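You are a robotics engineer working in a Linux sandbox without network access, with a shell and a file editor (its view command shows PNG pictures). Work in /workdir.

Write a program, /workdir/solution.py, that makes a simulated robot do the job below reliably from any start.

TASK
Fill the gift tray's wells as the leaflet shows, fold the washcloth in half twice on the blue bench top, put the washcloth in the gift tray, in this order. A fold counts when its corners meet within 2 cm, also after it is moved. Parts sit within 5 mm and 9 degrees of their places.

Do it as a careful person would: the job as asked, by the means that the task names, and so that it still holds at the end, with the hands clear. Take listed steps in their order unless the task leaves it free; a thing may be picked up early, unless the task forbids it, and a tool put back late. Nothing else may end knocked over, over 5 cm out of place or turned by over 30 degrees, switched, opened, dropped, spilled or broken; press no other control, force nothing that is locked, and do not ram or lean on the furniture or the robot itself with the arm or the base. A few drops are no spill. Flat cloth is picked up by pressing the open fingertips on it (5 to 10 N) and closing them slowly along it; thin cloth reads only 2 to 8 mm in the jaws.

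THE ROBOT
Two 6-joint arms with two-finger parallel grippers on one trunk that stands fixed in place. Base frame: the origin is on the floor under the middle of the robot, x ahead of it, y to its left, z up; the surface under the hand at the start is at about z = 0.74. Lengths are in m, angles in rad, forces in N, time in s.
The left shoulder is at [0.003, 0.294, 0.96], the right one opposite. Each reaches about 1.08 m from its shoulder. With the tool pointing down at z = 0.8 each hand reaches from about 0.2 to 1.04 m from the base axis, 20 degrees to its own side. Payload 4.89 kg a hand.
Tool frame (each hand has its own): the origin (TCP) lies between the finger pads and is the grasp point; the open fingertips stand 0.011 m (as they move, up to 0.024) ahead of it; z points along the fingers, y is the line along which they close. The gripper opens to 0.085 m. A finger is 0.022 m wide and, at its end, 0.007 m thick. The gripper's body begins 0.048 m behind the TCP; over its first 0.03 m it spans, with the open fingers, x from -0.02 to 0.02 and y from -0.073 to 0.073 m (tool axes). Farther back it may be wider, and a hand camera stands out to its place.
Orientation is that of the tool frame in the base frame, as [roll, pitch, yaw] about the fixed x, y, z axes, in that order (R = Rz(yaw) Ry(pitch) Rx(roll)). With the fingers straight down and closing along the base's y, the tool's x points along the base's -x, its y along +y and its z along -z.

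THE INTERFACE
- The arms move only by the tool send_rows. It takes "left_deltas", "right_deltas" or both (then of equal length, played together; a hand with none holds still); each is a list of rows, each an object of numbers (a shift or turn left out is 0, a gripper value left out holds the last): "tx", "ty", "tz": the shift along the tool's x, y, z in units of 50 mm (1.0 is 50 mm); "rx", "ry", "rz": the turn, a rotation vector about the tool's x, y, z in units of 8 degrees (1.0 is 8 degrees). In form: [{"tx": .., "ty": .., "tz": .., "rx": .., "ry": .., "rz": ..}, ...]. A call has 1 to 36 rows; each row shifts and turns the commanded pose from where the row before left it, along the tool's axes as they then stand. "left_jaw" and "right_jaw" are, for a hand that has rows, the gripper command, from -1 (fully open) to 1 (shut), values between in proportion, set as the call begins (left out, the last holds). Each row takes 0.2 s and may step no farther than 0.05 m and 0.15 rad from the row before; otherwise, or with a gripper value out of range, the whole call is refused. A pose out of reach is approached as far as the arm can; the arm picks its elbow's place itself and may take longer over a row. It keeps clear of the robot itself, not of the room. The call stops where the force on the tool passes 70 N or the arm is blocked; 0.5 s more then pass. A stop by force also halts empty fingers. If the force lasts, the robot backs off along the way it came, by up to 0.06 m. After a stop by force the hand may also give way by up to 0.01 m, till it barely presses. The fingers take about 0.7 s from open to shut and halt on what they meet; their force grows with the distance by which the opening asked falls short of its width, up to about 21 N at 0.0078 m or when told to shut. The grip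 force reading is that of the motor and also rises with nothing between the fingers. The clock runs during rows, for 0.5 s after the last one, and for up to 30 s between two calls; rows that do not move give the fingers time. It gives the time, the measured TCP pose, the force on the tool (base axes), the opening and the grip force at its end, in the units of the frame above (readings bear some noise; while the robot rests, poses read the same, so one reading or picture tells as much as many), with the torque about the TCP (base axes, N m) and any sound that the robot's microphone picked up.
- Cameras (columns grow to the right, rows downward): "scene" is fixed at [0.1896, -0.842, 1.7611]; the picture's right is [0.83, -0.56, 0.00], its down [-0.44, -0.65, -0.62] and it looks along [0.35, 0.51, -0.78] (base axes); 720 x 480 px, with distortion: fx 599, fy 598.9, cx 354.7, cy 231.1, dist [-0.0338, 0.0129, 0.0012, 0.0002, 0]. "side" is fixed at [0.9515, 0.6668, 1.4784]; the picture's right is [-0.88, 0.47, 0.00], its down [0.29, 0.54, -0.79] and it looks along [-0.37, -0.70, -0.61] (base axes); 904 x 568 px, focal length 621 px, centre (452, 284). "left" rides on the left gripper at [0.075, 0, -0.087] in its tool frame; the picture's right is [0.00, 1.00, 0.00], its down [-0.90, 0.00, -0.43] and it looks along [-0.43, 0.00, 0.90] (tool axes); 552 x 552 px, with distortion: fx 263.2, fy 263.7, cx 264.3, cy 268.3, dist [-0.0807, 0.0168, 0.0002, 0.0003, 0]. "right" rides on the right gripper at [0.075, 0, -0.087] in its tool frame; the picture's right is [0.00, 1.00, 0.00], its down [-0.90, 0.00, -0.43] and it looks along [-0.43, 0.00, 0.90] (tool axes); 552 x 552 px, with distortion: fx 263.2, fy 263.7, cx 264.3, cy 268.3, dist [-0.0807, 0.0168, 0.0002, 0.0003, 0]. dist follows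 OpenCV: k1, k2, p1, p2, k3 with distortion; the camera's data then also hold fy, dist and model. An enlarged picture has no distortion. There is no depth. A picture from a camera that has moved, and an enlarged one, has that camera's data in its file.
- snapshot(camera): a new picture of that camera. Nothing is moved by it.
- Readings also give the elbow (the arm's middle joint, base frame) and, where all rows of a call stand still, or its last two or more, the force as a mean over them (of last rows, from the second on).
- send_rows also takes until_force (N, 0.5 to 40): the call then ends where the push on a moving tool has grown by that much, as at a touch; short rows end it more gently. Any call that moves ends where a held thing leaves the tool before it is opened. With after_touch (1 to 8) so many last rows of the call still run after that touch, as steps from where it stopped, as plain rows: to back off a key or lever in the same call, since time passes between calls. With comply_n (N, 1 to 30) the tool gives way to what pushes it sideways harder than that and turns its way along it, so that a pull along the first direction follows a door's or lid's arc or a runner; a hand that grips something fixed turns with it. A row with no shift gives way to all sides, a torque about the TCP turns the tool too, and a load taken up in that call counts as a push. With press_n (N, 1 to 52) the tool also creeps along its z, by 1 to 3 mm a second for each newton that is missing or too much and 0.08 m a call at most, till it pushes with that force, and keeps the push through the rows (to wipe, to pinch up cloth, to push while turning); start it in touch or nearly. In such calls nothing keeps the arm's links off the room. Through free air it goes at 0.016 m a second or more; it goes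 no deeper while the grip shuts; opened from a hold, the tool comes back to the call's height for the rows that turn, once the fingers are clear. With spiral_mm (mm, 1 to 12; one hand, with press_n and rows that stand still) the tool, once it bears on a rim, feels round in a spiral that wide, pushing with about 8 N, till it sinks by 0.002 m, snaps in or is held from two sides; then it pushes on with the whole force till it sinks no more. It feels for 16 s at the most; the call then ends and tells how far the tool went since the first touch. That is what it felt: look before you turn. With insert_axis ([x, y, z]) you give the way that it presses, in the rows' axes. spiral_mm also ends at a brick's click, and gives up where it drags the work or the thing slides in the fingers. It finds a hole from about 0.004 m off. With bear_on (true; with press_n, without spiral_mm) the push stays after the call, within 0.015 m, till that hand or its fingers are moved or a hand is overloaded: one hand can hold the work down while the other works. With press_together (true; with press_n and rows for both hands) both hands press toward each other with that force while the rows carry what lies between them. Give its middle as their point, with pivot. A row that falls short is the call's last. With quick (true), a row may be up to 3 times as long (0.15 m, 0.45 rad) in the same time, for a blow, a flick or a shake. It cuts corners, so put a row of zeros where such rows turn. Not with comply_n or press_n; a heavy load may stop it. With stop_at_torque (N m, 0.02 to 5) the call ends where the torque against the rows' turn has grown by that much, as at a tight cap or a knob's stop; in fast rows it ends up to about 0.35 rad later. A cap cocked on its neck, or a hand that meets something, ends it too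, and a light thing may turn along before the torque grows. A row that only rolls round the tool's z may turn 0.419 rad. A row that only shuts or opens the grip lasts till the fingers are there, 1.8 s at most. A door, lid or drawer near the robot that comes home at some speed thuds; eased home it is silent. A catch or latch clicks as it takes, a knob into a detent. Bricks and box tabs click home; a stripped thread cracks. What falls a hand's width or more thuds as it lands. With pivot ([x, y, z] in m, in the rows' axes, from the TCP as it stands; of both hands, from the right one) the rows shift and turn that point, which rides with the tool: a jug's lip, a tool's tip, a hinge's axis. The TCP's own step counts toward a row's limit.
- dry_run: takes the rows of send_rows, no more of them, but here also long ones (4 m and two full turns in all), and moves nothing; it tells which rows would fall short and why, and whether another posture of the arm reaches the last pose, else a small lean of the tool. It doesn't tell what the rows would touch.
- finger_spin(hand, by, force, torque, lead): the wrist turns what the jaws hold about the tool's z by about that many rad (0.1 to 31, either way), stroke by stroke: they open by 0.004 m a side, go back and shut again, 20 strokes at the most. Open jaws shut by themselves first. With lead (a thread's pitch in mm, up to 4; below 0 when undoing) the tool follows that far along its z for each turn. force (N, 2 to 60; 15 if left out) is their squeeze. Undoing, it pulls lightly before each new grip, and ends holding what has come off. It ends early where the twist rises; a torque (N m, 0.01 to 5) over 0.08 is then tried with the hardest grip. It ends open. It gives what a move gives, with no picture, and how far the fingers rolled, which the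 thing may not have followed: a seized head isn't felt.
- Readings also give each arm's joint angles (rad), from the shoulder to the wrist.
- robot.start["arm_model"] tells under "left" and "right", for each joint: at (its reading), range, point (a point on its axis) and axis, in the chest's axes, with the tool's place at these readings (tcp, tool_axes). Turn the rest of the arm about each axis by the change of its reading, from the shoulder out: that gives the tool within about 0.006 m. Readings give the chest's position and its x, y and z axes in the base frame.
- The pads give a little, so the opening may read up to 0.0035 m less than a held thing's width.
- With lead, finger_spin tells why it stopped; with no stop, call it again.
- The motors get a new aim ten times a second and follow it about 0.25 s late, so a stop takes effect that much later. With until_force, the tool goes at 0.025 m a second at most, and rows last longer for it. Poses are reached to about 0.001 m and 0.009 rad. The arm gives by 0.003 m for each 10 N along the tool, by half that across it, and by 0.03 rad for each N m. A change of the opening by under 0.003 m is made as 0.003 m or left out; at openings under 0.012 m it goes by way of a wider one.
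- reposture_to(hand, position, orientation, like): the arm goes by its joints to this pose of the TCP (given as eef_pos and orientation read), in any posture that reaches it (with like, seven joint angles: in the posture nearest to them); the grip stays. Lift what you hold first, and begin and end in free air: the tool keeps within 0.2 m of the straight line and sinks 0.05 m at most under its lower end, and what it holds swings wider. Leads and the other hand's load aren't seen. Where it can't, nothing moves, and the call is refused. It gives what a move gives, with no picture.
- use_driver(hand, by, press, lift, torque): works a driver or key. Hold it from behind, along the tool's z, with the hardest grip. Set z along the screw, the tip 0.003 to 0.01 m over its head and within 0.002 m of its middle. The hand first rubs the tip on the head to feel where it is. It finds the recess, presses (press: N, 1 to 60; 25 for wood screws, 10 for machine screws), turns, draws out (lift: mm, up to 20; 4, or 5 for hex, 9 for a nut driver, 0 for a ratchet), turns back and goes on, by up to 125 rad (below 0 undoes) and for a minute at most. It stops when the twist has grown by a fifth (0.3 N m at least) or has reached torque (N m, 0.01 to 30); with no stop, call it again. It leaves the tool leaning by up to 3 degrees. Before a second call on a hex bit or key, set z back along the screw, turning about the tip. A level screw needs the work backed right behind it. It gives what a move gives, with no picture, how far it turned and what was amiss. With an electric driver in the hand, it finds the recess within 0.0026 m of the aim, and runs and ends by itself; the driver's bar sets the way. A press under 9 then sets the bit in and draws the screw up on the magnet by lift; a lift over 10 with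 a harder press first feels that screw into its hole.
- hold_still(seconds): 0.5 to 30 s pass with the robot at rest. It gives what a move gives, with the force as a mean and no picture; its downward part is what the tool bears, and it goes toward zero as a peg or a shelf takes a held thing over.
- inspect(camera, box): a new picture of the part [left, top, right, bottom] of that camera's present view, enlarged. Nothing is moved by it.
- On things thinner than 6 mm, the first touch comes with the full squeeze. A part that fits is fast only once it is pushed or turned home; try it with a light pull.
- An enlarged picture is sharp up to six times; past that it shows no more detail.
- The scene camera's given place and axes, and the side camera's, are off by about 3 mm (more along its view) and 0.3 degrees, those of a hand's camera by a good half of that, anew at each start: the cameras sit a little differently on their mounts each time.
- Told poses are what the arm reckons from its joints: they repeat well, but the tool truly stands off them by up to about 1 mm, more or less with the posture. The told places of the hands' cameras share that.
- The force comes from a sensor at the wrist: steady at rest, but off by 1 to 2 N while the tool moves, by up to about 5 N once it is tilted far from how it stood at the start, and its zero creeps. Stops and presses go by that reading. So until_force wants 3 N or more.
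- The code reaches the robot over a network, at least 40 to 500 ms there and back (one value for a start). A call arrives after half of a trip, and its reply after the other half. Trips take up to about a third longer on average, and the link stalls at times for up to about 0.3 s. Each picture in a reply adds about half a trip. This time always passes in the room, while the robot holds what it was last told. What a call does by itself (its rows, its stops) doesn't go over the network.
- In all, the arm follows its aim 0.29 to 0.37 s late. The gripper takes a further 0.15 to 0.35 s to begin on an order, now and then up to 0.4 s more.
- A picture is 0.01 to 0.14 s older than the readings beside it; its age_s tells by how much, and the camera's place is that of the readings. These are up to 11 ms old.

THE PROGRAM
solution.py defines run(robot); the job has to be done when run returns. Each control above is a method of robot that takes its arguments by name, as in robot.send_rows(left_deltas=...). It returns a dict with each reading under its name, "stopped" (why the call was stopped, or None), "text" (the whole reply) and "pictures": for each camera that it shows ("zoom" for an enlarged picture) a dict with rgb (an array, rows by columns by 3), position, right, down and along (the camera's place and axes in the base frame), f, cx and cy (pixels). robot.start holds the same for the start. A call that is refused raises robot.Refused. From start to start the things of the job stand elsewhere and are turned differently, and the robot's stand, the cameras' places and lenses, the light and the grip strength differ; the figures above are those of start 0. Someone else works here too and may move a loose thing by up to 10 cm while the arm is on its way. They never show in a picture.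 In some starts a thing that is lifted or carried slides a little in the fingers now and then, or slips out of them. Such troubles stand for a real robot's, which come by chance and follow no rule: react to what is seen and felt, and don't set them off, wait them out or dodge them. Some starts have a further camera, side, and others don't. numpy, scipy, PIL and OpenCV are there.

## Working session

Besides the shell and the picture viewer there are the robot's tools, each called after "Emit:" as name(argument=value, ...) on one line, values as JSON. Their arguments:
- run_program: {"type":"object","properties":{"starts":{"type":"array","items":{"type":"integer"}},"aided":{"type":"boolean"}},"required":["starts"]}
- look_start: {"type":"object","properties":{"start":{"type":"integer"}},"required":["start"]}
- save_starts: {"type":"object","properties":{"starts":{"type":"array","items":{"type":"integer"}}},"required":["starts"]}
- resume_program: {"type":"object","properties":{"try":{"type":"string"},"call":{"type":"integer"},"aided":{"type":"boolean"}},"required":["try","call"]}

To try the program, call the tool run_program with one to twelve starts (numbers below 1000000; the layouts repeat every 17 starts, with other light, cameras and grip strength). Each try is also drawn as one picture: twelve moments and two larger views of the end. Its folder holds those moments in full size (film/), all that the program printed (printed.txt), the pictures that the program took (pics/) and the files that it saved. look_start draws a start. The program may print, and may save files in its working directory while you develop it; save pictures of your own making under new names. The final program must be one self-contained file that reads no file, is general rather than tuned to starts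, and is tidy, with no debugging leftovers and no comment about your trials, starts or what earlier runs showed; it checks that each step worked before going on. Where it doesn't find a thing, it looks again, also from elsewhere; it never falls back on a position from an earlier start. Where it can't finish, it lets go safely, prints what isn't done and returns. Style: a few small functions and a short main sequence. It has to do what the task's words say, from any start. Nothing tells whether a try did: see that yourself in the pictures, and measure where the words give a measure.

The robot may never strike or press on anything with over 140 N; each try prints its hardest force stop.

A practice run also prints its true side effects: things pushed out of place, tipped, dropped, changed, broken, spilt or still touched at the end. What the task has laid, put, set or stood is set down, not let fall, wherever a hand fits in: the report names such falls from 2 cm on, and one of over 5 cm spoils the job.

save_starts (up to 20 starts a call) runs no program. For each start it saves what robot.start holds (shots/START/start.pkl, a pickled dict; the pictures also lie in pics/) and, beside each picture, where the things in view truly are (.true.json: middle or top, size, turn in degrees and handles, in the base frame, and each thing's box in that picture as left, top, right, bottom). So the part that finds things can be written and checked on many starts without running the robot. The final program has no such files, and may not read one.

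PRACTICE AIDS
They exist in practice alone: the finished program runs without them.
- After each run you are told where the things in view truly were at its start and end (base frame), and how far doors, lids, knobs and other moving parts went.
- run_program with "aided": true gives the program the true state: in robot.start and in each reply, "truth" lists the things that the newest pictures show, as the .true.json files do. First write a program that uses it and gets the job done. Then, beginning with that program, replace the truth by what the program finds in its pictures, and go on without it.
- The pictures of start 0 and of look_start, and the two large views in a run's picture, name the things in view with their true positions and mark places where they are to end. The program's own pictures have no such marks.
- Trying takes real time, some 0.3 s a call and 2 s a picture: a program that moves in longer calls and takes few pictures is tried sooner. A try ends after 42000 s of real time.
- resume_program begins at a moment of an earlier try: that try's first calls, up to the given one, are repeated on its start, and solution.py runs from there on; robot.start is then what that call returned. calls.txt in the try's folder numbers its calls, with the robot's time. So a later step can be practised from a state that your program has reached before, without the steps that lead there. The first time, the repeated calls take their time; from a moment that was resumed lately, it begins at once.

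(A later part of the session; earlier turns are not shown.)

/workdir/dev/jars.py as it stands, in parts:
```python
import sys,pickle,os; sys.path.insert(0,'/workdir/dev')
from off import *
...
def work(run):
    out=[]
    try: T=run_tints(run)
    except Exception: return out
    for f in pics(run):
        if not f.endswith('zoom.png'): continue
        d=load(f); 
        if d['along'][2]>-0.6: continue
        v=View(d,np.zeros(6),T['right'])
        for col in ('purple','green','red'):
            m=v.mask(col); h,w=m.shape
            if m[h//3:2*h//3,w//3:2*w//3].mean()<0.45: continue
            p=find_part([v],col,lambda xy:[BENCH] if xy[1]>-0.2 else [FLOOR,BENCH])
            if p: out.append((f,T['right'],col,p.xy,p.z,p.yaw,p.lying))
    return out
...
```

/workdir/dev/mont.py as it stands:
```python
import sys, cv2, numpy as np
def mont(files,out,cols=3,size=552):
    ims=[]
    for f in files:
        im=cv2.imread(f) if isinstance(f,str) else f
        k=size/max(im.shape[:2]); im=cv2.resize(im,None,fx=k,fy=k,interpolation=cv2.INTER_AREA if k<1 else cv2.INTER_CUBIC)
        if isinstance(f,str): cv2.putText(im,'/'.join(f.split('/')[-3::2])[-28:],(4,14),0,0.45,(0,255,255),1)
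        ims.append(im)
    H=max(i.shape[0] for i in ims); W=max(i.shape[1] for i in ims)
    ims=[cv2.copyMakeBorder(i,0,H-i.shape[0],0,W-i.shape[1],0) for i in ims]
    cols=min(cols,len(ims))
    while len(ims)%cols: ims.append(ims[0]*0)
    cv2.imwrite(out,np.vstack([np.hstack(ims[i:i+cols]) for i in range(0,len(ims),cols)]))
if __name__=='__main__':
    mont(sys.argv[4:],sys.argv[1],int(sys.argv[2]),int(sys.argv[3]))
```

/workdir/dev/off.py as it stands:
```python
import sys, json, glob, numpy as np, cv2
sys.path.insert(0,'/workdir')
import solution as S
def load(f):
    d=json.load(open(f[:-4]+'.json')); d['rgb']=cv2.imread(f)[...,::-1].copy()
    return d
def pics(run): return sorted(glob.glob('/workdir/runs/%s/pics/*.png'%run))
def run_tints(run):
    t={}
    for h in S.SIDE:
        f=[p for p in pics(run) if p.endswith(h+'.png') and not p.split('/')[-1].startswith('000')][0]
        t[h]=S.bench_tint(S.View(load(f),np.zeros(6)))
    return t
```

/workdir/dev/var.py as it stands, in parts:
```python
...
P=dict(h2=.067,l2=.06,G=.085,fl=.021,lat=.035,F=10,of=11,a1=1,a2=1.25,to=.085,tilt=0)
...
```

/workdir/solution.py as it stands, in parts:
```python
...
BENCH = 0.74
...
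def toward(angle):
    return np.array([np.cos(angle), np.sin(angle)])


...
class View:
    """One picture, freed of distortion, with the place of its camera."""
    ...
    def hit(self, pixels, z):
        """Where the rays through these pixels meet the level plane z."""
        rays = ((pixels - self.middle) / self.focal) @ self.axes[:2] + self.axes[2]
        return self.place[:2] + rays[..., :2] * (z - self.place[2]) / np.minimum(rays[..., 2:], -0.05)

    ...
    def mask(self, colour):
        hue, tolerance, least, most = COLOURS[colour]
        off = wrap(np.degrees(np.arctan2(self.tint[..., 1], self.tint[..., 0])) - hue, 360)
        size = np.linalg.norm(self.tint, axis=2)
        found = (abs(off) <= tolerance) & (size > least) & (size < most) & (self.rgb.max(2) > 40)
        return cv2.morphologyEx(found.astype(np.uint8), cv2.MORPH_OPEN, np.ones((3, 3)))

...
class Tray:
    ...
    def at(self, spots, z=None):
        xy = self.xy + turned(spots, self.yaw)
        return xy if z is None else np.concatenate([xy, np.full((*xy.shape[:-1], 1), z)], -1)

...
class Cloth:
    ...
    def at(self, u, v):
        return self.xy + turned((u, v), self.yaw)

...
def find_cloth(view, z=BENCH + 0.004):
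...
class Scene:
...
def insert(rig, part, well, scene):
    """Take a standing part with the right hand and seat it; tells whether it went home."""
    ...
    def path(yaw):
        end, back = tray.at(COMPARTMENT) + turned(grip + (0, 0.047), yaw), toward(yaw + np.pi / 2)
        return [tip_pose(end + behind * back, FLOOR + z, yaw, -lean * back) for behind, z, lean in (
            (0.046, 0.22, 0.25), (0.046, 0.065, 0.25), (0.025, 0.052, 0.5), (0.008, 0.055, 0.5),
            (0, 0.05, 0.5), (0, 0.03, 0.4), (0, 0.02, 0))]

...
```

```bash
cd /workdir && cat > dev/end34.py <<'EOF'
import numpy as np
D={
3009:(25,(0.706,-0.624),[[0.626,-0.591,0.77],[0.619,-0.596,0.748],[0.619,-0.595,0.755],[0.613,-0.595,0.762]]),
3010:(-100,(0.719,-0.492),[[0.646,-0.535,0.77],[0.644,-0.545,0.748],[0.643,-0.545,0.757],[0.641,-0.549,0.763]]),
3011:(66,(0.834,-0.493),[[0.754,-0.519,0.769],[0.751,-0.525,0.748],[0.751,-0.527,0.756],[0.749,-0.527,0.763]]),
3013:(-84,(0.682,-0.439),[[0.628,-0.506,0.771],[0.627,-0.514,0.748],[0.629,-0.518,0.757],[0.626,-0.518,0.763]]),
3014:(160,(0.738,-0.268),[[0.777,-0.342,0.769],[0.786,-0.347,0.748],[0.789,-0.348,0.757],[0.789,-0.348,0.763]]),
3015:(30,(0.831,-0.522),[[0.908,-0.551,0.769],[0.919,-0.542,0.748],[0.919,-0.542,0.757],[0.918,-0.547,0.763]]),
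3016:(78,(0.889,-0.312),[[0.816,-0.354,0.768],[0.814,-0.361,0.748],[0.816,-0.366,0.756],[0.813,-0.368,0.763]]),
3017:(-43,(0.654,-0.486),[[0.656,-0.571,0.77],[0.651,-0.578,0.748],[0.658,-0.576,0.754],[0.665,-0.578,0.76]]),
3018:(156,(0.801,-0.376),[[0.828,-0.454,0.77],[0.839,-0.46,0.748],[0.838,-0.46,0.756],[0.841,-0.462,0.763]]),
3019:(-8,(0.587,-0.442),[[0.536,-0.371,0.771],[0.53,-0.371,0.748],[0.525,-0.37,0.757],[0.525,-0.367,0.763]]),
3020:(-53,(0.764,-0.395),[[0.749,-0.476,0.768],[0.755,-0.485,0.748],[0.754,-0.485,0.756],[0.756,-0.487,0.763]]),
3021:(136,(0.711,-0.425),[[0.708,-0.51,0.77],[0.717,-0.517,0.748],[0.716,-0.518,0.756],[0.717,-0.521,0.763]]),
3022:(-168,(0.742,-0.454),[[0.671,-0.405,0.77],[0.661,-0.41,0.748],[0.661,-0.406,0.756],[0.657,-0.405,0.762]]),
3023:(140,(0.791,-0.359),[[0.797,-0.443,0.767],[0.805,-0.448,0.748],[0.804,-0.448,0.756],[0.807,-0.452,0.762]]),
3024:(172,(0.812,-0.375),[[0.862,-0.437,0.769],[0.871,-0.445,0.748],[0.876,-0.444,0.757],[0.875,-0.443,0.763]]),
3025:(-50,(0.736,-0.38),[[0.719,-0.462,0.77],[0.73,-0.473,0.748],[0.729,-0.472,0.757],[0.73,-0.474,0.763]]),
3026:(25,(0.705,-0.62),[[0.63,-0.584,0.766],[0.616,-0.596,0.748],[0.618,-0.592,0.757],[0.616,-0.592,0.763]]),
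3027:(-100,(0.717,-0.49),[[0.647,-0.538,0.771],[0.644,-0.546,0.748],[0.644,-0.548,0.757],[0.641,-0.55,0.763]]),
3028:(66,(0.837,-0.488),[[0.754,-0.521,0.769],[0.752,-0.51,0.748],[0.75,-0.514,0.754],[0.748,-0.533,0.758]]),
3029:(42,(0.813,-0.462),[[0.733,-0.446,0.764],[0.731,-0.456,0.748],[0.729,-0.456,0.753],[0.723,-0.456,0.76]]),
3030:(-83,(0.68,-0.436),[[0.622,-0.494,0.766],[0.626,-0.506,0.748],[0.624,-0.505,0.756],[0.622,-0.508,0.762]]),
3031:(158,(0.743,-0.254),[[0.767,-0.33,0.766],[0.781,-0.334,0.748],[0.78,-0.336,0.756],[0.782,-0.336,0.762]]),
3032:(30,(0.825,-0.521),[[0.901,-0.548,0.77],[0.916,-0.547,0.748],[0.915,-0.547,0.758],[0.914,-0.547,0.764]]),
}
def show(D):
  for k,(yaw,m,C) in D.items():
    C=np.array(C); d=C[:,:2].mean(0)-m
    y=min(np.radians([yaw+90,yaw-90]),key=lambda y:np.array([np.cos(y)-np.sin(y),np.sin(y)+np.cos(y)])@d)
    R=np.array([[np.cos(y),np.sin(y)],[-np.sin(y),np.cos(y)]])
    q=(C[:,:2]-C[1,:2])@R.T*1e3
    print(k,'layers 2,3,4 vs bottom (u,v):',*['(%3.0f,%3.0f)'%tuple(q[i]) for i in (2,3,0)],'dz %.0f'%(np.ptp(C[:,2])*1e3),'planar %.1f'%(np.linalg.norm(q[:,None]-q,axis=2).max()),'3D %.1f'%(1e3*np.linalg.norm(C[:,None]-C,axis=2).max()))
if __name__=='__main__': show(D)
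EOF
python dev/end34.py; cat runs/034_*/printed.txt; python dev/mont.py /tmp/m.png 4 340 $(for r in runs/034_*; do ls $r/pics/*right.png | tail -1; done); cat dev/cs.py dev/ct.py | head -60
```

```text
3009 layers 2,3,4 vs bottom (u,v): ( -1,  0) ( -3, -5) ( -2,  8) dz 22 planar 13.6 3D 23.6
3010 layers 2,3,4 vs bottom (u,v): ( -1, -0) ( -2, -4) (  0, 10) dz 22 planar 14.9 3D 24.2
3011 layers 2,3,4 vs bottom (u,v): (  1, -2) ( -1, -3) (  0,  7) dz 21 planar 9.4 3D 22.0
3013 layers 2,3,4 vs bottom (u,v): (  2, -4) ( -1, -4) (  2,  8) dz 23 planar 12.2 3D 24.4
3014 layers 2,3,4 vs bottom (u,v): (  0, -3) (  0, -3) (  2, 10) dz 21 planar 13.4 3D 23.4
3015 layers 2,3,4 vs bottom (u,v): (  0,  0) ( -4,  3) ( -2, 14) dz 21 planar 14.2 3D 25.4
3016 layers 2,3,4 vs bottom (u,v): (  3, -4) (  0, -7) (  1,  7) dz 20 planar 14.3 3D 21.3
3017 layers 2,3,4 vs bottom (u,v): (  6, -4) ( 10,-10) (  9,  1) dz 22 planar 14.0 3D 23.6
3018 layers 2,3,4 vs bottom (u,v): ( -0,  1) ( -1, -3) (  1, 12) dz 22 planar 15.3 3D 25.3
3019 layers 2,3,4 vs bottom (u,v): ( -0, -5) ( -3, -6) ( -1,  6) dz 23 planar 11.7 3D 23.8
3020 layers 2,3,4 vs bottom (u,v): ( -1,  1) ( -0, -2) (  1, 11) dz 20 planar 13.0 3D 22.7
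3021 layers 2,3,4 vs bottom (u,v): ( -1,  0) ( -3, -3) ( -1, 11) dz 22 planar 14.2 3D 24.8
3022 layers 2,3,4 vs bottom (u,v): ( -4,  1) ( -6, -3) ( -3, 11) dz 22 planar 14.0 3D 24.7
3023 layers 2,3,4 vs bottom (u,v): ( -1,  1) ( -2, -4) ( -1,  9) dz 19 planar 13.5 3D 21.2
3024 layers 2,3,4 vs bottom (u,v): (  2, -5) (  3, -4) (  7, 10) dz 21 planar 15.7 3D 24.2
3025 layers 2,3,4 vs bottom (u,v): ( -0,  1) ( -1, -1) ( -1, 15) dz 22 planar 16.3 3D 26.9
3026 layers 2,3,4 vs bottom (u,v): ( -3,  4) ( -4,  2) ( -5, 18) dz 18 planar 18.4 3D 25.8
3027 layers 2,3,4 vs bottom (u,v): (  0, -2) ( -2, -4) (  2,  8) dz 23 planar 13.4 3D 24.5
3028 layers 2,3,4 vs bottom (u,v): ( -0, -4) (  6,-23) (  6, -9) dz 21 planar 23.3 3D 25.4
3029 layers 2,3,4 vs bottom (u,v): ( -1, -1) ( -5, -6) ( -6,  8) dz 16 planar 14.1 3D 19.0
3030 layers 2,3,4 vs bottom (u,v): ( -2,  1) ( -4, -1) ( -3, 12) dz 18 planar 14.0 3D 22.0
3031 layers 2,3,4 vs bottom (u,v): ( -2,  0) ( -1, -2) ( -2, 14) dz 18 planar 16.2 3D 23.2
3032 layers 2,3,4 vs bottom (u,v): (  1,  1) (  1,  2) (  7, 13) dz 22 planar 15.0 3D 26.6
import sys,re,ast,glob,numpy as np
for f in sorted(glob.glob('/workdir/runs/%s_start*'%sys.argv[1]),key=lambda f:int(f.split('start')[-1])):
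    L=open(f+'/log.txt').read().split('\n'); o=[]; S=''
    for l in L:
        if l.startswith('     cloth'): S=l.split()[-3:]
        if l.startswith('> pinch'): o.append('P'+l.split(' ',3)[3]+('' if 'True' in l else 'X'))
        if l.startswith('> find_cloth') and 'true' in l:
            sz=ast.literal_eval(l[l.index('size')+5:l.index('true')]); C=np.array(ast.literal_eval(l[l.index('true')+5:]))
            if min(sz)>200: continue
            if max(sz)>200: o.append('F1 %.0f %.0f'%(np.linalg.norm(C[0]-C[3]),np.linalg.norm(C[1]-C[2])))
            else: o.append('[%.0fx%.0f %s S%s top%s]'%(*sz,' '.join('%d,%d'%tuple(np.round(C[i]-C[1])) for i in (2,3,0)),S[2],S[0][3:]))
        if l.startswith(('Stopped','Traceback')): o.append(l[:60])
    s=int(f.split('start')[-1]); print(s,'v%d'%(s//17%12),' '.join(o))
import re,ast,sys,numpy as np,glob
# transfer trace in the cloth's own frame (v toward the second crease)
for d in sorted(glob.glob('/workdir/runs/%s_start*'%sys.argv[1]),key=lambda f:int(f.split('start')[-1])//17%12):
    L=open(d+'/log.txt').read().split('\n'); o=[]; k=None; pg=''
    for i,l in enumerate(L):
        if l.startswith('> pinch'): k=len(o)-1; pg=l.split()[-1]
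        m=re.search(r'carry_to_tray(\S*) (\d+) .*r (\[.*?\]) g(\S+) F(\[.*?\])',l)
        if not m: continue
        c=next(x for x in L[i:i+4] if x.startswith('     cloth')); C=np.array(ast.literal_eval(c[11:c.index(']]')+2]),float)
        o.append((ast.literal_eval(m[3]),float(m[4]),C,c.split()[-3],np.array(eval(c.split()[-4][1:])),c.split()[-1]))
    s=int(d.split('start')[-1]); print(s,'v%d'%(s//17%12),pg,end=' ')
    if not o: print(); continue
    for i,(p,g,C,top,M,S) in enumerate(o):
        ref=o[1 if i<=k+1 else -1]; w=ref[4]-ref[2][:,:2].mean(0)
        a=np.arctan2(w[1],w[0])+np.pi/4; v=np.array([np.cos(a),np.sin(a)]); u=np.array([v[1],-v[0]])
        if i in (1,k+5,len(o)-1) or len(sys.argv)>2 and i>=k: print('| g%.0f'%g,' '.join('%d,%d'%((C[q]-C[1])[:2]@u,(C[q]-C[1])[:2]@v) for q in (2,3,0)),'t'+top[3:],'S'+S,end=' ')
    T=open(d+'/printed.txt').read() if 0 else ''
    print([l[9:40] for l in L if l.startswith('Stopped')] or '')
```

View /tmp/m.png

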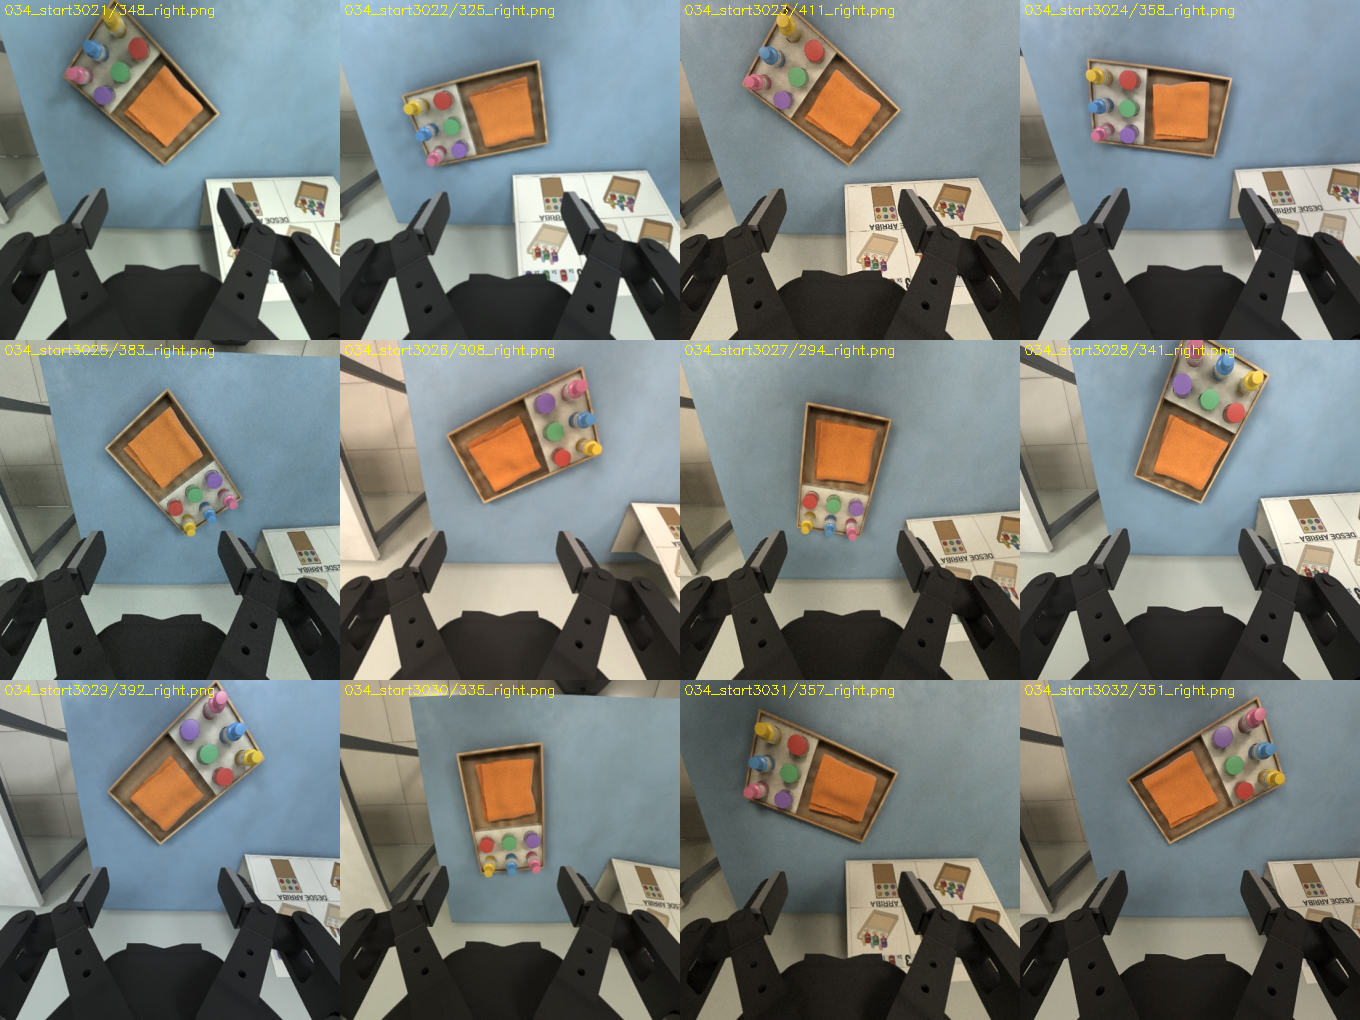

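```bash
cd /workdir && python dev/cs.py 026; python dev/cs.py 025; cat dev/f2.py; cat dev/clothonly.py; cat dev/var.py; cat > /tmp/d.py <<'EOF'
import sys,os; sys.path.insert(0,'/workdir/dev')
from off import *
from solution import *
from mont import mont
ims=[]
for run in sorted(r for r in os.listdir('runs') if r[:3] in('028','034') and r!='028_start3012'):
    T=run_tints(run); P=pics(run); z=[p for p in P if p.endswith('zoom.png')][-1]; i=P.index(z)
    rs=[p for p in P[:i] if p.endswith('right.png')]
    o=[]
    for f in rs[-6:-1]:
        v=View(load(f),np.zeros(6),T['right']); c=find_cloth(v)
        if c and v.place[2]<1.2 and v.place[2]>1.1: o.append('%.0fx%.0f'%tuple(2e3*c.half)); last=c
    v=View(load(z),np.zeros(6),T['right']); c=last
    edge, left = c.at(-0.02, -c.half[1]), toward(c.yaw + np.pi / 2)
    back = (v.hit(np.argwhere(v.mask("cloth"))[:, ::-1], BENCH) - edge) @ left
    print(run,o,'lowest %.1f'%(1e3*np.percentile(back,.5)))
    if run[-4:] in('3025','3026','3027','3028','3017','3029'): ims.append(z)
mont(ims,'/tmp/m.png',3,400)
EOF
python /tmp/d.py
```

```text
2019 v10 P[4.0, 4.3] F1 8 5 P[8.4] [134x139 0,-3 0,-5 0,10 S16 top68] P[18.4] [136x142 0,3 -5,6 10,6 S15 top79]
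2857 v0 P[3.9, 3.9] F1 15 7 P[8.1] [137x139 1,-5 -2,-5 2,10 S15 top68] P[19.5] [143x141 0,0 -4,-2 0,11 S13 top73]
2858 v0 P[4.4, 4.4] F1 10 8 P[10.4] [136x138 3,-5 -2,-3 -2,9 S15 top68] P[20.4] [142x139 2,-7 -3,-10 -3,5 S16 top78]
2860 v0 P[4.3, 6.5] F1 11 8 P[11.5] [135x138 2,-6 -1,-5 3,5 S11 top68] P[22.1] [140x135 -1,-1 -1,-6 1,8 S14 top8]
2861 v0 P[3.8, 3.8] F1 9 8 P[8.8] [135x138 2,-5 1,-3 2,9 S14 top68] P[18.5] [134x140 6,4 8,4 -6,6 S15 top81]
2863 v0 P[3.9, 3.9] F1 10 8 P[8.3] [136x138 3,-5 -1,-4 2,11 S16 top68] P[19.5] [142x142 0,0 -3,-4 -1,12 S16 top72]
2864 v0 P[4.6, 4.6] F1 7 6 P[10.5] [136x137 2,-5 0,-2 0,10 S15 top68] P[21.7] [140x142 2,4 -1,1 -15,0 S17 top79]
2866 v0 P[4.4, 4.0] F1 14 9 P[9.9] [136x140 2,-8 -2,-6 4,5 S13 top69] P[19.1] [142x142 0,3 -2,7 11,0 S15 top74]
2867 v0 P[4.8, 6.5] F1 12 7 P[10.3] [136x138 2,-6 -3,-5 1,8 S14 top68] P[21.6] [140x131 1,-4 -2,-7 2,6 S14 top86]
2869 v0 P[4.8, 4.8] F1 13 8 P[11.6] [136x138 2,-6 -3,-4 2,5 S11 top69] P[22.4] [142x143 -3,1 -3,6 9,3 S12 top74]
2870 v0 P[4.4, 4.4] F1 13 9 P[9.9] [136x139 2,-7 0,-6 6,3 S11 top69] P[20.7] [143x142 5,2 4,1 -6,8 S13 top75]
2872 v0 P[3.9, 3.9] F1 10 8 P[9.0] [136x139 3,-3 -3,-2 -1,14 S18 top69] P[19.5] [142x136 0,3 -1,-2 0,14 S16 top8]
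2007 v10 P[4.4, 6.4] F1 14 9 P[11.2] [136x137 3,-7 -1,-4 6,4 S11 top7] P[20.4] [142x132 1,-9 -2,-9 5,-1 S11 top85]
2009 v10 P[4.2, 4.2] F1 9 6 P[8.4] [136x139 2,-6 -1,-3 -1,11 S17 top68] P[18.2] [128x143 -2,-1 -3,4 11,4 S14 top84]
2010 v10 P[4.1, 4.1] F1 14 9 P[9.3] [134x136 2,-6 -1,-6 3,7 S14 top69] P[19.1] [140x140 0,0 -2,-1 2,13 S14 top74]
2013 v10 P[4.0, 4.0] F1 9 8 P[8.9] [136x138 3,-6 -1,-3 0,10 S16 top69] P[18.8] [141x131 1,-2 -4,-4 -2,11 S15 top8]
2014 v10 P[4.0, 4.3] F1 7 7 P[10.0] [136x137 2,-4 -2,-3 -1,8 S12 top67] P[19.6] [128x142 -1,-1 0,-3 -14,-1 S14 top82]
2015 v10 P[4.5, 4.5] F1 13 9 P[11.2] [136x139 2,-6 -3,-5 2,5 S11 top69] P[19.5] [143x142 0,0 2,-2 -11,6 S15 top75]
2016 v10 Stopped: the pink part doesn't go into its well. Not done: f
2017 v10 P[4.4, 4.8] F1 14 6 P[10.0] [136x135 2,-4 -4,1 -1,10 S15 top7] P[19.6] [141x132 1,-4 -1,-4 2,8 S13 top87]
2018 v10 P[4.4, 6.0] F1 13 9 P[11.6] [136x138 2,-8 -1,-5 4,3 S11 top69] P[21.6] [143x142 4,2 2,1 -11,5 S15 top75]
2019 v10 P[4.0, 4.0] F1 9 4 P[8.4] [135x141 -1,-3 2,-18 5,-2 S18 top73] P[19.2] [117x140 -26,11 -44,14 -39,9 S46 top] Stopped: the washcloth's folds have shifted. Not done: put i
2021 v10 P[4.4, 4.0] F1 13 8 P[8.4] [136x140 2,-6 -2,-5 0,10 S16 top68] P[18.8] [144x140 -3,-1 -2,-3 -14,2 S15 top73]
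2022 v10 P[4.0, 4.0] F1 9 8 P[8.5] [136x139 3,-5 -1,-3 0,11 S16 top69] P[19.2] [143x129 -1,2 -2,0 1,12 S13 top82]
import sys,re,ast,numpy as np
for d in sys.argv[1:]:
    L=open('/workdir/runs/%s/log.txt'%d).read().split('\n'); print('==',d); ref=None
    for i,l in enumerate(L):
        m=re.match(r'> find_cloth (\[.*?\]) yaw (\S+) size (\[.*?\])',l)
        if m and ref is None or m and not seen: ref=np.array(ast.literal_eval(m[1])),np.radians(float(m[2])); last=l; seen=False
        if 'fold_to_the_right' in l and 'snapshot' not in l:
            if not seen: print(last[:170]); seen=True
            m=re.search(r'/(\w+) (\d+) .*r (\[.*?\]) g(\S+) F(\[.*?\])',l); c=next(x for x in L[i:i+4] if x.startswith('     cloth'))
            C=np.array(ast.literal_eval(c[11:c.index(']]')+2]),float); R=np.array([[np.cos(ref[1]),-np.sin(ref[1])],[np.sin(ref[1]),np.cos(ref[1])]])
            p=np.array(ast.literal_eval(m[3]))*1e3
            f=lambda q:'%d,%d,%d'%(*np.round((q[:2]-ref[0])@R),q[2]-740)
            print(m[1],f(p),'g',m[4],m[5],'|',' '.join(f(C[k]) for k in (1,2,3,0)),'top',c.split()[-3])
def fill_wells(rig, wells, seated): return survey(rig, seated)
def read_leaflet(rig): return {}
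import os as _o
P=dict(h2=.067,l2=.06,G=.085,fl=.021,lat=.035,F=10,of=11,a1=1,a2=1.25,to=.085,tilt=0)
_V=[dict(),dict(),dict(a2=1),dict(a2=1.5),
    dict(lat=.05),dict(lat=.05,a2=1.5),dict(lat=.065),dict(fl=.027),
    dict(fl=.027,lat=.05),dict(of=8,a2=1.5),dict(of=14),dict(tilt=-.05)]
try: P.update(_V[int(_o.getcwd().split('start')[-1])//17%len(_V)])
except ValueError: pass
def fold_to_the_right(rig, cloth):
    depth, width = cloth.half
    if pinch(rig, cloth, {"right": pose(cloth.at(0.05 - depth, width - 0.028), 0.776, cloth.yaw)}, 0.05, 10, 0.005):
        swing_over(rig, {"right": cloth.at(0.047 - depth, P['l2'] - width)}, P['h2'], 0.05)
    return cloth.at(0, -0.06)
def stroke(rig,a,b,way,force):
    at=rig.pose('right')
    for g in np.linspace(a,b,int(abs(a-b)/.012)+2)[1:]:
        rig.go('right',pose(at[:2]+way*(a-g)/2,rig.pose('right')[2],at[3],at[4:]),gap=g,still=1,press_n=force)
def carry_to_tray(rig, cloth, tray):
    gap=P['G']; inset=P['fl']+gap/2; hanging=0.14-inset-(gap-0.016)/2; left=toward(cloth.yaw + np.pi / 2)
    grip = (P['lat'], inset) - cloth.half
    touch_down(rig, cloth, {"right": tip_pose(cloth.at(*grip), 0.76, cloth.yaw, P['tilt'] * left)}, gap, P['F'])
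    stroke(rig,gap,.018,P['a1']*left,P['F']); rig.grip(['right'],0,still=2,press_n=P['F']); print('> pinch True [%.1f]'%(rig.gap('right')*1e3))
    here=rig.pose('right')[:2]
    rig.go("right", *(pose(here + share * hanging * left, 0.78 + z, cloth.yaw)
                      for share, z in ((0.2, 0.6 * hanging), (0.6, hanging), (0.7, 0.21))), step=0.025)
    def laying(yaw):
        end, back = tray.at(COMPARTMENT) + turned(grip + (0, 0.004+P['a2']*(gap-.018)/2), yaw), toward(yaw + np.pi / 2)
        return [tip_pose(end + share * hanging * back, FLOOR + z, yaw, -lean * back) for share, z, lean in (
            (1.1, 0.22, 0.25), (1.1, hanging + 0.02, 0.25), (0.6, 0.55 * hanging + 0.02, 0.5),
            (0.2, 0.053, 0.5), (0, 0.048, 0.5), (0, 0.03, 0.4), (0, 0.02, 0))]
    path = max((laying(tray.yaw + turn) for turn in (-np.pi / 2, np.pi / 2)),
               key=lambda path: min(min(spare_reach("right", at), 0.01) - 0.003 * abs(wrap(at[3])) for at in path))
    rig.go("right", leaned_to_reach("right", path[0]), step=0.035)
    rig.go("right", *path[1:5], step=0.015)
    rig.go("right", *path[5:], step=0.008)
    rig.grip(["right"], None, still=4, press_n=P['of'])
    stroke(rig,.018,P['to'],P['a2']*toward(path[-1][3]+np.pi/2),P['of']); rig.rise(['right'],CARRY); rig.grip(['right'],OPEN)
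    return tray.at(COMPARTMENT)
028_start3009 ['274x270', '134x278', '135x139'] lowest 3.6
028_start3010 ['274x270', '133x278', '134x138'] lowest 9.0
028_start3011 ['275x274', '134x281', '137x139'] lowest 7.3
028_start3013 ['275x272', '134x281', '135x139'] lowest 6.5
028_start3014 ['273x271', '134x279', '136x138'] lowest 9.1
028_start3015 ['270x269', '133x277', '136x137'] lowest 6.1
028_start3016 ['272x272', '133x279', '136x138'] lowest 7.3
028_start3017 ['272x272', '134x279', '136x142'] lowest 14.0
028_start3018 ['276x272', '135x281', '137x139'] lowest 8.7
028_start3019 ['273x272', '133x281', '134x138'] lowest 8.8
028_start3020 ['275x272', '134x281', '136x139'] lowest 9.0
034_start3021 ['274x271', '133x278', '136x139'] lowest 5.7
034_start3022 ['275x272', '134x280', '136x139'] lowest 6.9
034_start3023 ['276x272', '135x281', '137x140'] lowest 6.5
034_start3024 ['274x271', '133x279', '135x138'] lowest 5.0
034_start3025 ['274x275', '135x282', '137x140'] lowest 8.8
034_start3026 ['273x270', '133x278', '137x139'] lowest 9.0
034_start3027 ['275x271', '134x280', '135x138'] lowest 10.0
034_start3028 ['272x271', '133x278', '135x140'] lowest 12.5
034_start3029 ['272x271', '133x277', '136x138'] lowest 1.2
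034_start3030 ['273x270', '133x278', '136x139'] lowest -0.4
034_start3031 ['276x272', '134x280', '136x140'] lowest -42.6
034_start3032 ['275x274', '135x282', '137x140'] lowest 5.3
```

View /tmp/m.png

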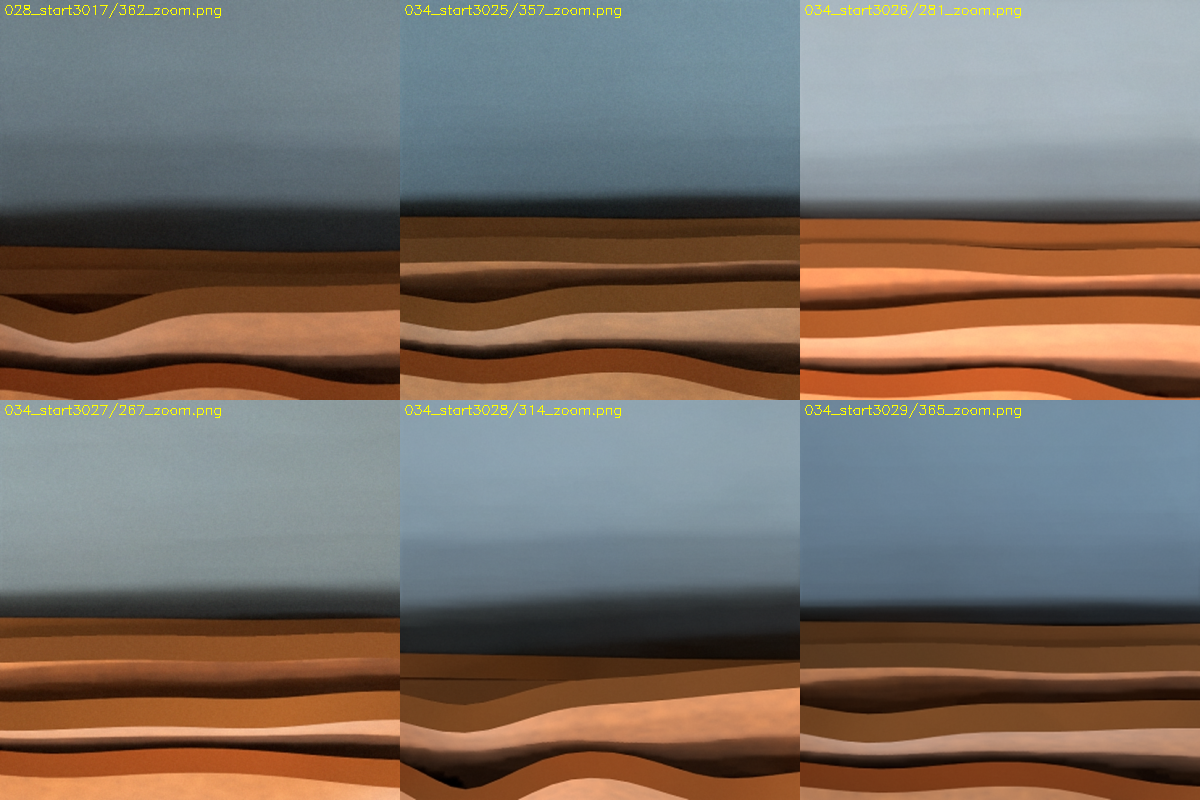

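```bash
cd /workdir && python dev/f2.py 025_start2019 026_start2019 025_start2022 026_start2872 026_start2869 | cut -c1-175; ls runs | cut -c1-3 | uniq -c | tr '\n' ';'; for r in 022 023 024; do python dev/cs.py $r | cut -c1-110; done
```

```text
== 025_start2019
> find_cloth [607.1, -136.1] yaw 12.1 size [133.3, 278.1] true [[-67.5, 143.4], [-69.0, -135.5], [-65.6, -138.3], [-73.1, 136.4]]
touch_down -17,112,175 g 49.9 [0, 0, 0] | -69,-135,3 -66,-138,18 -73,136,15 -68,143,3 top 0.758
touch_down -16,111,36 g 49.9 [0, 0, 0] | -69,-135,3 -66,-138,18 -73,136,15 -68,143,3 top 0.758
touch_down -16,110,26 g 50.4 [-1, 0, 9] | -69,-135,3 -66,-138,18 -73,136,14 -68,143,4 top 0.758
stroke -15,111,28 g 36.4 [1, 2, 10] | -70,-128,3 -67,-132,18 -68,141,17 -62,144,6 top 0.76
stroke -15,110,29 g 23.6 [-1, 0, 13] | -71,-122,3 -68,-125,18 -63,142,23 -58,140,10 top 0.765
stroke -16,110,29 g 13.2 [0, 0, 9] | -73,-113,3 -70,-116,18 -59,142,24 -57,131,11 top 0.774
stroke -16,110,29 g 8.4 [2, -1, 9] | -73,-113,3 -70,-116,18 -59,137,26 -55,131,13 top 0.774
swing_over -20,-50,65 g 7.9 [0, 1, 0] | -74,-114,3 -69,-117,18 -64,-24,73 -61,-26,58 top 0.813
swing_over -20,-93,45 g 7.9 [0, 1, 1] | -71,-127,3 -68,-130,18 -64,-69,55 -61,-68,41 top 0.795
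swing_over -20,-93,45 g 50.4 [0, 1, 0] | -71,-127,3 -70,-129,16 -65,-135,45 -64,-119,43 top 0.791
swing_over -21,-138,171 g 50.4 [0, 0, 0] | -71,-127,3 -72,-130,9 -68,-145,13 -67,-129,23 top 0.773
== 026_start2019
> find_cloth [606.6, -136.7] yaw 12.4 size [133.6, 278.4] true [[-66.4, 143.3], [-69.1, -134.6], [-65.9, -138.4], [-72.6, 138.5]]
touch_down -17,111,174 g 49.9 [0, 0, 0] | -69,-135,3 -66,-138,17 -73,139,15 -66,143,3 top 0.757
touch_down -16,112,36 g 49.9 [0, 0, 0] | -69,-135,3 -66,-138,17 -73,139,15 -66,143,3 top 0.757
touch_down -16,112,26 g 50.4 [-2, 0, 9] | -69,-135,3 -66,-138,17 -72,138,14 -66,144,4 top 0.757
stroke -15,112,28 g 36.7 [1, -1, 11] | -70,-127,3 -67,-131,18 -66,143,16 -61,144,5 top 0.759
stroke -16,111,29 g 22.8 [1, 0, 11] | -70,-121,3 -68,-125,18 -60,146,22 -56,142,10 top 0.766
stroke -16,113,30 g 12.7 [0, 0, 10] | -73,-114,3 -70,-117,18 -54,149,18 -46,145,4 top 0.768
stroke -16,111,30 g 8.4 [-1, 0, 11] | -74,-112,3 -72,-116,18 -52,147,16 -42,141,3 top 0.768
swing_over -20,-51,65 g 7.6 [0, 1, 0] | -74,-112,3 -72,-116,17 -67,-19,60 -65,-17,46 top 0.804
swing_over -20,-92,45 g 7.6 [0, 2, 1] | -70,-132,3 -67,-135,17 -68,-60,44 -67,-56,31 top 0.791
swing_over -20,-92,44 g 49.9 [0, 1, 0] | -70,-133,3 -68,-136,16 -67,-130,42 -69,-117,39 top 0.788
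swing_over -21,-138,171 g 49.9 [0, 0, 0] | -70,-133,3 -70,-137,11 -70,-139,17 -71,-123,24 top 0.768
== 025_start2022
> find_cloth [704.2, 19.0] yaw 1.6 size [133.7, 279.5] true [[-67.2, 144.0], [-70.0, -134.1], [-64.2, -140.2], [-71.5, 136.1]]
touch_down -17,111,174 g 50.1 [1, 0, 1] | -70,-134,3 -64,-140,18 -71,136,15 -67,144,4 top 0.758
touch_down -16,112,36 g 50.1 [0, 0, 1] | -70,-134,3 -64,-140,18 -71,136,15 -67,144,4 top 0.758
touch_down -16,112,26 g 50.1 [-1, -1, 8] | -70,-134,3 -64,-140,18 -71,136,15 -67,144,4 top 0.758
stroke -16,112,28 g 37.2 [1, -1, 10] | -72,-128,3 -66,-133,18 -67,140,16 -62,145,4 top 0.758
stroke -16,112,29 g 25.6 [2, -2, 12] | -73,-121,3 -67,-127,18 -61,143,23 -57,145,10 top 0.765
stroke -17,113,29 g 14.0 [0, -2, 11] | -73,-116,3 -68,-122,18 -58,141,26 -53,145,14 top 0.769
stroke -17,112,30 g 8.5 [1, 1, 11] | -74,-115,3 -69,-121,18 -58,143,21 -52,145,11 top 0.766
swing_over -20,-51,64 g 7.5 [0, 0, 1] | -74,-116,3 -68,-122,18 -67,-20,60 -64,-13,46 top 0.802
swing_over -20,-93,44 g 7.5 [-1, 0, 2] | -72,-131,3 -66,-137,18 -68,-62,45 -66,-54,31 top 0.791
swing_over -20,-93,44 g 50.8 [-1, 0, 2] | -72,-132,3 -67,-137,17 -71,-128,39 -70,-115,39 top 0.785
swing_over -21,-139,171 g 50.8 [0, -1, 1] | -72,-132,3 -69,-137,12 -73,-135,17 -72,-121,24 top 0.769
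== 026_start2872
> find_cloth [703.7, 18.4] yaw 1.9 size [133.7, 279.1] true [[-67.1, 143.8], [-70.1, -135.2], [-64.3, -140.4], [-72.4, 135.0]]
touch_down -17,112,174 g 49.9 [-1, 0, 0] | -70,-135,3 -64,-140,17 -72,135,15 -67,144,3 top 0.757
touch_down -16,111,36 g 49.9 [0, 0, 0] | -70,-135,3 -64,-140,17 -72,135,15 -67,144,3 top 0.757
touch_down -16,111,27 g 50.3 [-2, 0, 10] | -70,-135,3 -64,-140,17 -72,135,15 -67,143,4 top 0.758
stroke -15,112,29 g 37.8 [0, 0, 10] | -71,-129,3 -65,-134,17 -67,139,17 -62,144,5 top 0.759
stroke -16,112,30 g 24.6 [1, -1, 12] | -72,-122,3 -66,-127,17 -61,142,25 -57,143,11 top 0.767
stroke -16,111,30 g 14.4 [0, 0, 12] | -73,-118,3 -68,-124,17 -59,142,23 -56,142,9 top 0.768
stroke -16,111,31 g 9.0 [1, 0, 10] | -74,-116,3 -69,-119,18 -59,143,19 -55,142,7 top 0.768
swing_over -21,-51,63 g 7.4 [0, 1, -2] | -75,-116,3 -69,-119,18 -68,-20,62 -66,-16,47 top 0.806
swing_over -20,-92,45 g 7.4 [0, 2, -1] | -68,-136,3 -63,-139,17 -69,-63,46 -68,-58,32 top 0.788
swing_over -20,-92,45 g 49.9 [-1, 1, -2] | -68,-136,3 -63,-139,17 -69,-129,43 -69,-115,40 top 0.787
swing_over -21,-139,171 g 49.9 [-1, 0, -1] | -68,-136,3 -65,-139,12 -71,-138,18 -70,-122,24 top 0.769
== 026_start2869
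> find_cloth [605.3, -135.4] yaw 12.1 size [134.2, 280.7] true [[-65.6, 143.4], [-69.2, -135.0], [-65.6, -141.9], [-73.8, 133.9]]
touch_down -17,112,174 g 50.3 [0, 0, 0] | -69,-135,3 -66,-142,17 -74,134,15 -66,143,3 top 0.757
touch_down -17,113,36 g 50.3 [0, 0, 1] | -69,-135,3 -66,-142,17 -74,134,15 -66,143,3 top 0.757
touch_down -16,112,26 g 42.0 [-1, -2, 11] | -70,-133,3 -66,-139,17 -72,134,14 -63,142,3 top 0.757
stroke -16,112,27 g 38.8 [1, -1, 10] | -70,-130,3 -66,-137,17 -69,137,15 -61,143,4 top 0.759
stroke -16,112,28 g 24.5 [1, -3, 12] | -71,-123,3 -67,-129,17 -62,140,23 -56,142,9 top 0.764
stroke -16,112,28 g 14.5 [0, -2, 11] | -72,-116,3 -69,-123,17 -63,138,24 -56,141,10 top 0.766
stroke -16,112,28 g 11.6 [0, 1, 11] | -72,-116,3 -68,-122,17 -63,137,25 -56,140,10 top 0.767
swing_over -20,-51,63 g 10.0 [-1, 2, 1] | -72,-116,3 -69,-123,17 -73,-29,61 -64,-16,49 top 0.801
swing_over -20,-93,45 g 9.5 [-2, 2, 2] | -71,-124,3 -67,-131,16 -73,-72,46 -66,-57,34 top 0.792
swing_over -20,-93,44 g 49.6 [-1, 2, 2] | -71,-125,3 -68,-132,16 -72,-125,33 -68,-116,37 top 0.782
swing_over -22,-140,172 g 49.6 [-1, 1, 0] | -71,-125,3 -70,-132,12 -74,-130,18 -69,-121,24 top 0.769
      1 002;      1 003;      1 004;      1 005;      2 006;      6 007;     10 008;     10 009;      6 010;     12 011;     12 012;     12 013;      6 014;      8 015;     12 016;     12 020;     12 021;     12 022;     12 023;     12 024;     12 025;     12 026;      1 027;     12 028;      2 029;      1 030;      1 031;      1 032;      1 033;     12 034;2101 v3 P[4.0, 4.0] F1 12 9 P[9.9] [136x153 3,-8 -2,18 3,31 S39 top68] P[15.6] [156x143 0,0 -25,-6 -46,-11 S47
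2124 v4 P[4.0, 4.3] F1 9 9 P[10.1] [137x139 4,-6 -1,1 0,11 S18 top7] P[19.1] [144x130 -4,0 -13,11 -14,24 S28 t
2125 v5 P[4.0, 4.0] F1 13 7 P[8.7] [136x141 0,-5 -2,6 0,18 S23 top73] P[17.0] [149x145 0,1 10,5 32,7 S33 top75
2147 v6 P[4.3, 4.3] F1 13 8 P[10.9] [136x152 4,-5 -3,19 0,33 S39 top68] P[20.1] [159x142 0,1 -23,-1 -40,-2 S40
2168 v7 P[4.1, 4.3] F1 12 8 P[10.5] [136x143 2,-6 -1,7 2,19 S25 top72] P[20.5] [128x142 1,0 -7,1 -22,1 S23 top
2189 v8 P[4.4, 4.4] F1 10 7 P[9.6] Stopped: can't make out the washcloth. Not done: fold the wa
2196 v9 P[3.9, 3.9] F1 12 8 P[10.5] Stopped: can't make out the washcloth. Not done: fold the wa
2216 v10 P[4.1, 4.1] F1 4 5 P[8.8] F1 216 4 [133x198 2,3 38,-1 50,214 S220 top89] Stopped: the washcloth lies 
2241 v11 P[4.1, 4.1] F1 13 9 P[9.6] [133x178 2,-1 10,-4 25,200 S204 top89] [133x177 2,-1 10,-4 24,200 S204 top
2246 v0 P[4.5, 4.5] F1 7 7 P[9.1] [136x139 2,-4 2,-8 3,8 S16 top68] P[19.5] [140x117 2,-2 4,-7 2,11 S19 top94]
2274 v1 P[3.9, 3.9] F1 11 5 P[9.6] [136x139 0,-3 -3,2 1,13 S16 top69] P[19.2] [140x141 2,11 8,13 22,11 S25 top
2285 v2 P[4.5, 6.1] F1 8 6 P[9.9] [136x142 3,-4 1,8 2,21 S25 top73] P[20.3] [145x148 2,0 0,14 -7,34 S35 top74]
2305 v3 P[4.5, 4.8] F1 9 9 P[11.5] [136x138 2,-7 -2,-5 -1,5 S12 top69] P[20.0] [128x145 31,9 33,4 19,3 S33 top
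2328 v4 P[4.0, 4.0] F1 10 7 P[10.0] [136x138 3,-5 2,-5 2,8 S13 top69] P[18.0] [148x122 -9,-5 -14,-5 -17,7 S18 
2329 v5 P[4.7, 6.0] F1 9 4 P[9.6] [135x139 0,-2 0,-5 0,11 S16 top68] P[19.2] [138x143 1,4 1,3 16,2 S16 top81]
2351 v6 P[4.0, 5.5] F1 12 9 P[9.7] [135x138 3,-7 0,-4 2,7 S14 top69] P[18.1] [124x140 -2,-9 -5,-14 -12,-9 S15 
2372 v7 P[4.8, 4.4] F1 10 6 P[11.6] [136x138 1,-5 0,-6 2,6 S12 top67] P[21.3] [133x142 -2,-9 -3,-11 -16,-11 S2
2393 v8 P[4.5, 4.5] F1 10 6 P[9.6] [138x140 0,-5 -4,-1 -2,13 S19 top68] P[21.3] [136x147 0,7 5,14 20,13 S23 to
2399 v9 P[5.3, 4.8] F1 7 8 P[12.4] [136x140 4,-5 2,-7 1,6 S13 top69] P[22.5] [143x135 1,0 -2,0 -2,13 S14 top82
2420 v10 P[4.1, 4.1] F1 5 6 P[8.4] [136x138 1,-4 2,-2 0,13 S17 top69] P[18.9] [139x144 0,1 0,1 -15,3 S15 top75
2445 v11 P[3.9, 3.9] F1 12 8 P[9.6] [136x138 2,-6 -3,-2 2,8 S13 top69] P[18.9] [112x137 6,-15 12,-20 7,-18 S23
2461 v0 P[4.0, 4.0] F1 11 6 P[8.8] [134x140 0,-4 3,-7 2,9 S16 top67] P[17.5] [122x142 2,15 0,13 16,15 S22 top9
2468 v1 P[4.4, 4.4] F1 11 7 P[11.5] [136x137 2,-4 0,-2 2,9 S13 top69] P[20.8] [144x125 -14,-4 -18,-8 -18,8 S20
2489 v2 P[4.4, 4.4] F1 9 8 P[8.8] [135x140 4,-4 4,-7 1,8 S15 top69] P[18.7] [154x115 -11,78 -19,81 3,53 S83 to
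2652 v0 P[4.6, 4.9] F1 9 5 P[10.6] [136x138 0,-3 0,-4 1,9 S13 top68] P[21.3] [140x142 0,6 -1,7 14,6 S16 top82]
2672 v1 P[4.0, 4.0] F1 13 8 P[9.2] [135x138 2,-6 -2,-5 2,7 S13 top68] P[18.8] [139x139 -4,-3 -10,-3 -6,11 S15 
2692 v2 P[4.4, 4.4] F1 4 6 P[9.6] [136x140 1,-3 3,-7 4,7 S14 top68] P[22.0] [132x141 -2,-3 -1,-2 -16,3 S17 top
2712 v3 P[4.5, 4.5] F1 10 8 P[11.5] [136x138 2,-6 -1,-5 2,7 S13 top68] P[22.7] [142x140 2,-2 2,-6 -14,-5 S16 t
2732 v4 P[4.5, 4.5] F1 12 5 P[11.1] [136x139 1,-4 -2,-5 2,8 S13 top68] P[22.5] [135x141 1,-1 4,-1 -8,5 S14 top
2752 v5 P[4.4, 4.4] F1 11 8 P[9.7] [137x138 3,-5 -2,-3 -1,9 S15 top67] P[19.9] [145x141 0,-4 0,-8 -13,-4 S13 t
2755 v6 P[4.0, 4.0] F1 13 9 P[8.6] [137x140 3,-6 -2,-3 0,10 S16 top68] P[18.4] [142x130 2,-6 -2,-4 1,8 S14 top
2775 v7 P[3.9, 3.9] F1 11 8 P[9.3] [136x139 2,-6 -1,-4 1,11 S17 top68] P[20.4] [141x131 -8,-54 -11,-56 -8,-42 
2795 v8 P[4.1, 4.1] F1 10 7 P[8.9] [136x139 2,-3 -1,-4 -1,12 S16 top68] P[18.5] Stopped: can't make out the wa
2815 v9 P[4.4, 4.4] F1 10 8 P[8.8] [134x139 1,-6 1,-9 0,6 S15 top68] P[22.1] [146x141 1,-3 2,-3 -14,-7 S17 top
2835 v10 P[5.1, 4.4] F1 10 9 P[8.8] [136x139 3,-6 -1,-5 2,8 S14 top68] P[19.7] [138x144 -4,0 -9,4 7,3 S16 top8
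2855 v11 P[4.0, 4.3] F1 8 7 P[9.2] [136x139 2,-3 -1,-4 -1,11 S15 top69] P[19.9] [134x141 4,-4 6,-9 -13,-8 S18 
```

```bash
cd /workdir && cat dev/resB.py; head -3 runs/027_start2019/calls.txt; for r in 034_start3028 028_start3017 025_start2019; do echo $r; grep "inspect\|snapshot" runs/$r/calls.txt | tail -12 | tr '\n' ';'; echo; done; grep -n "swing_over" runs/025_start2019/log.txt | tail -2 | cut -c1-80; python dev/mont.py /tmp/m.png 3 400 $(for s in 3031 3030 3009; do ls runs/0[23][84]_start$s/pics/*zoom.png | tail -1; done)
```

```text
def run(robot):
    rig=Rig(robot); rig.mount['right']=np.array([-1.5, 0.6, -0.8, 1.9, -2.4, -5.1])/1e3
    seated=dict(zip(KINDS,WELLS)); scene=survey(rig,seated)
    try: put_in_tray(rig, fold_twice(rig, scene), seated)
    except Trouble as t: print('Stopped',t)
    stand_back(rig)
1 2.2 s send_rows
2 2.5 s snapshot
3 2.9 s snapshot
034_start3028
231 466.9 s snapshot;234 474.8 s snapshot;239 486.2 s snapshot;242 493.9 s snapshot;252 514.8 s snapshot;255 518.9 s snapshot;266 538.0 s snapshot;268 541.5 s snapshot;269 541.8 s snapshot;271 547.4 s inspect;274 553.7 s snapshot;296 594.5 s snapshot;
028_start3017
275 574.9 s snapshot;278 583.3 s snapshot;283 595.1 s snapshot;286 603.1 s snapshot;296 625.0 s snapshot;299 629.3 s snapshot;310 650.1 s snapshot;312 653.0 s snapshot;313 653.5 s snapshot;315 658.5 s inspect;318 665.1 s snapshot;340 708.0 s snapshot;
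025_start2019
280 604.6 s inspect;282 607.7 s snapshot;283 608.1 s snapshot;285 611.2 s snapshot;288 619.0 s snapshot;298 640.8 s snapshot;301 644.9 s snapshot;312 665.3 s snapshot;314 668.2 s snapshot;315 668.6 s snapshot;318 673.7 s snapshot;340 716.0 s snapshot;
502:  309 661 fold_twice/fold_to_the_right/swing_over 1 r [0.6071, -0.2312, 0.78
504:  310 663 fold_twice/fold_to_the_right/swing_over 6 r [0.6154, -0.275, 0.911
```

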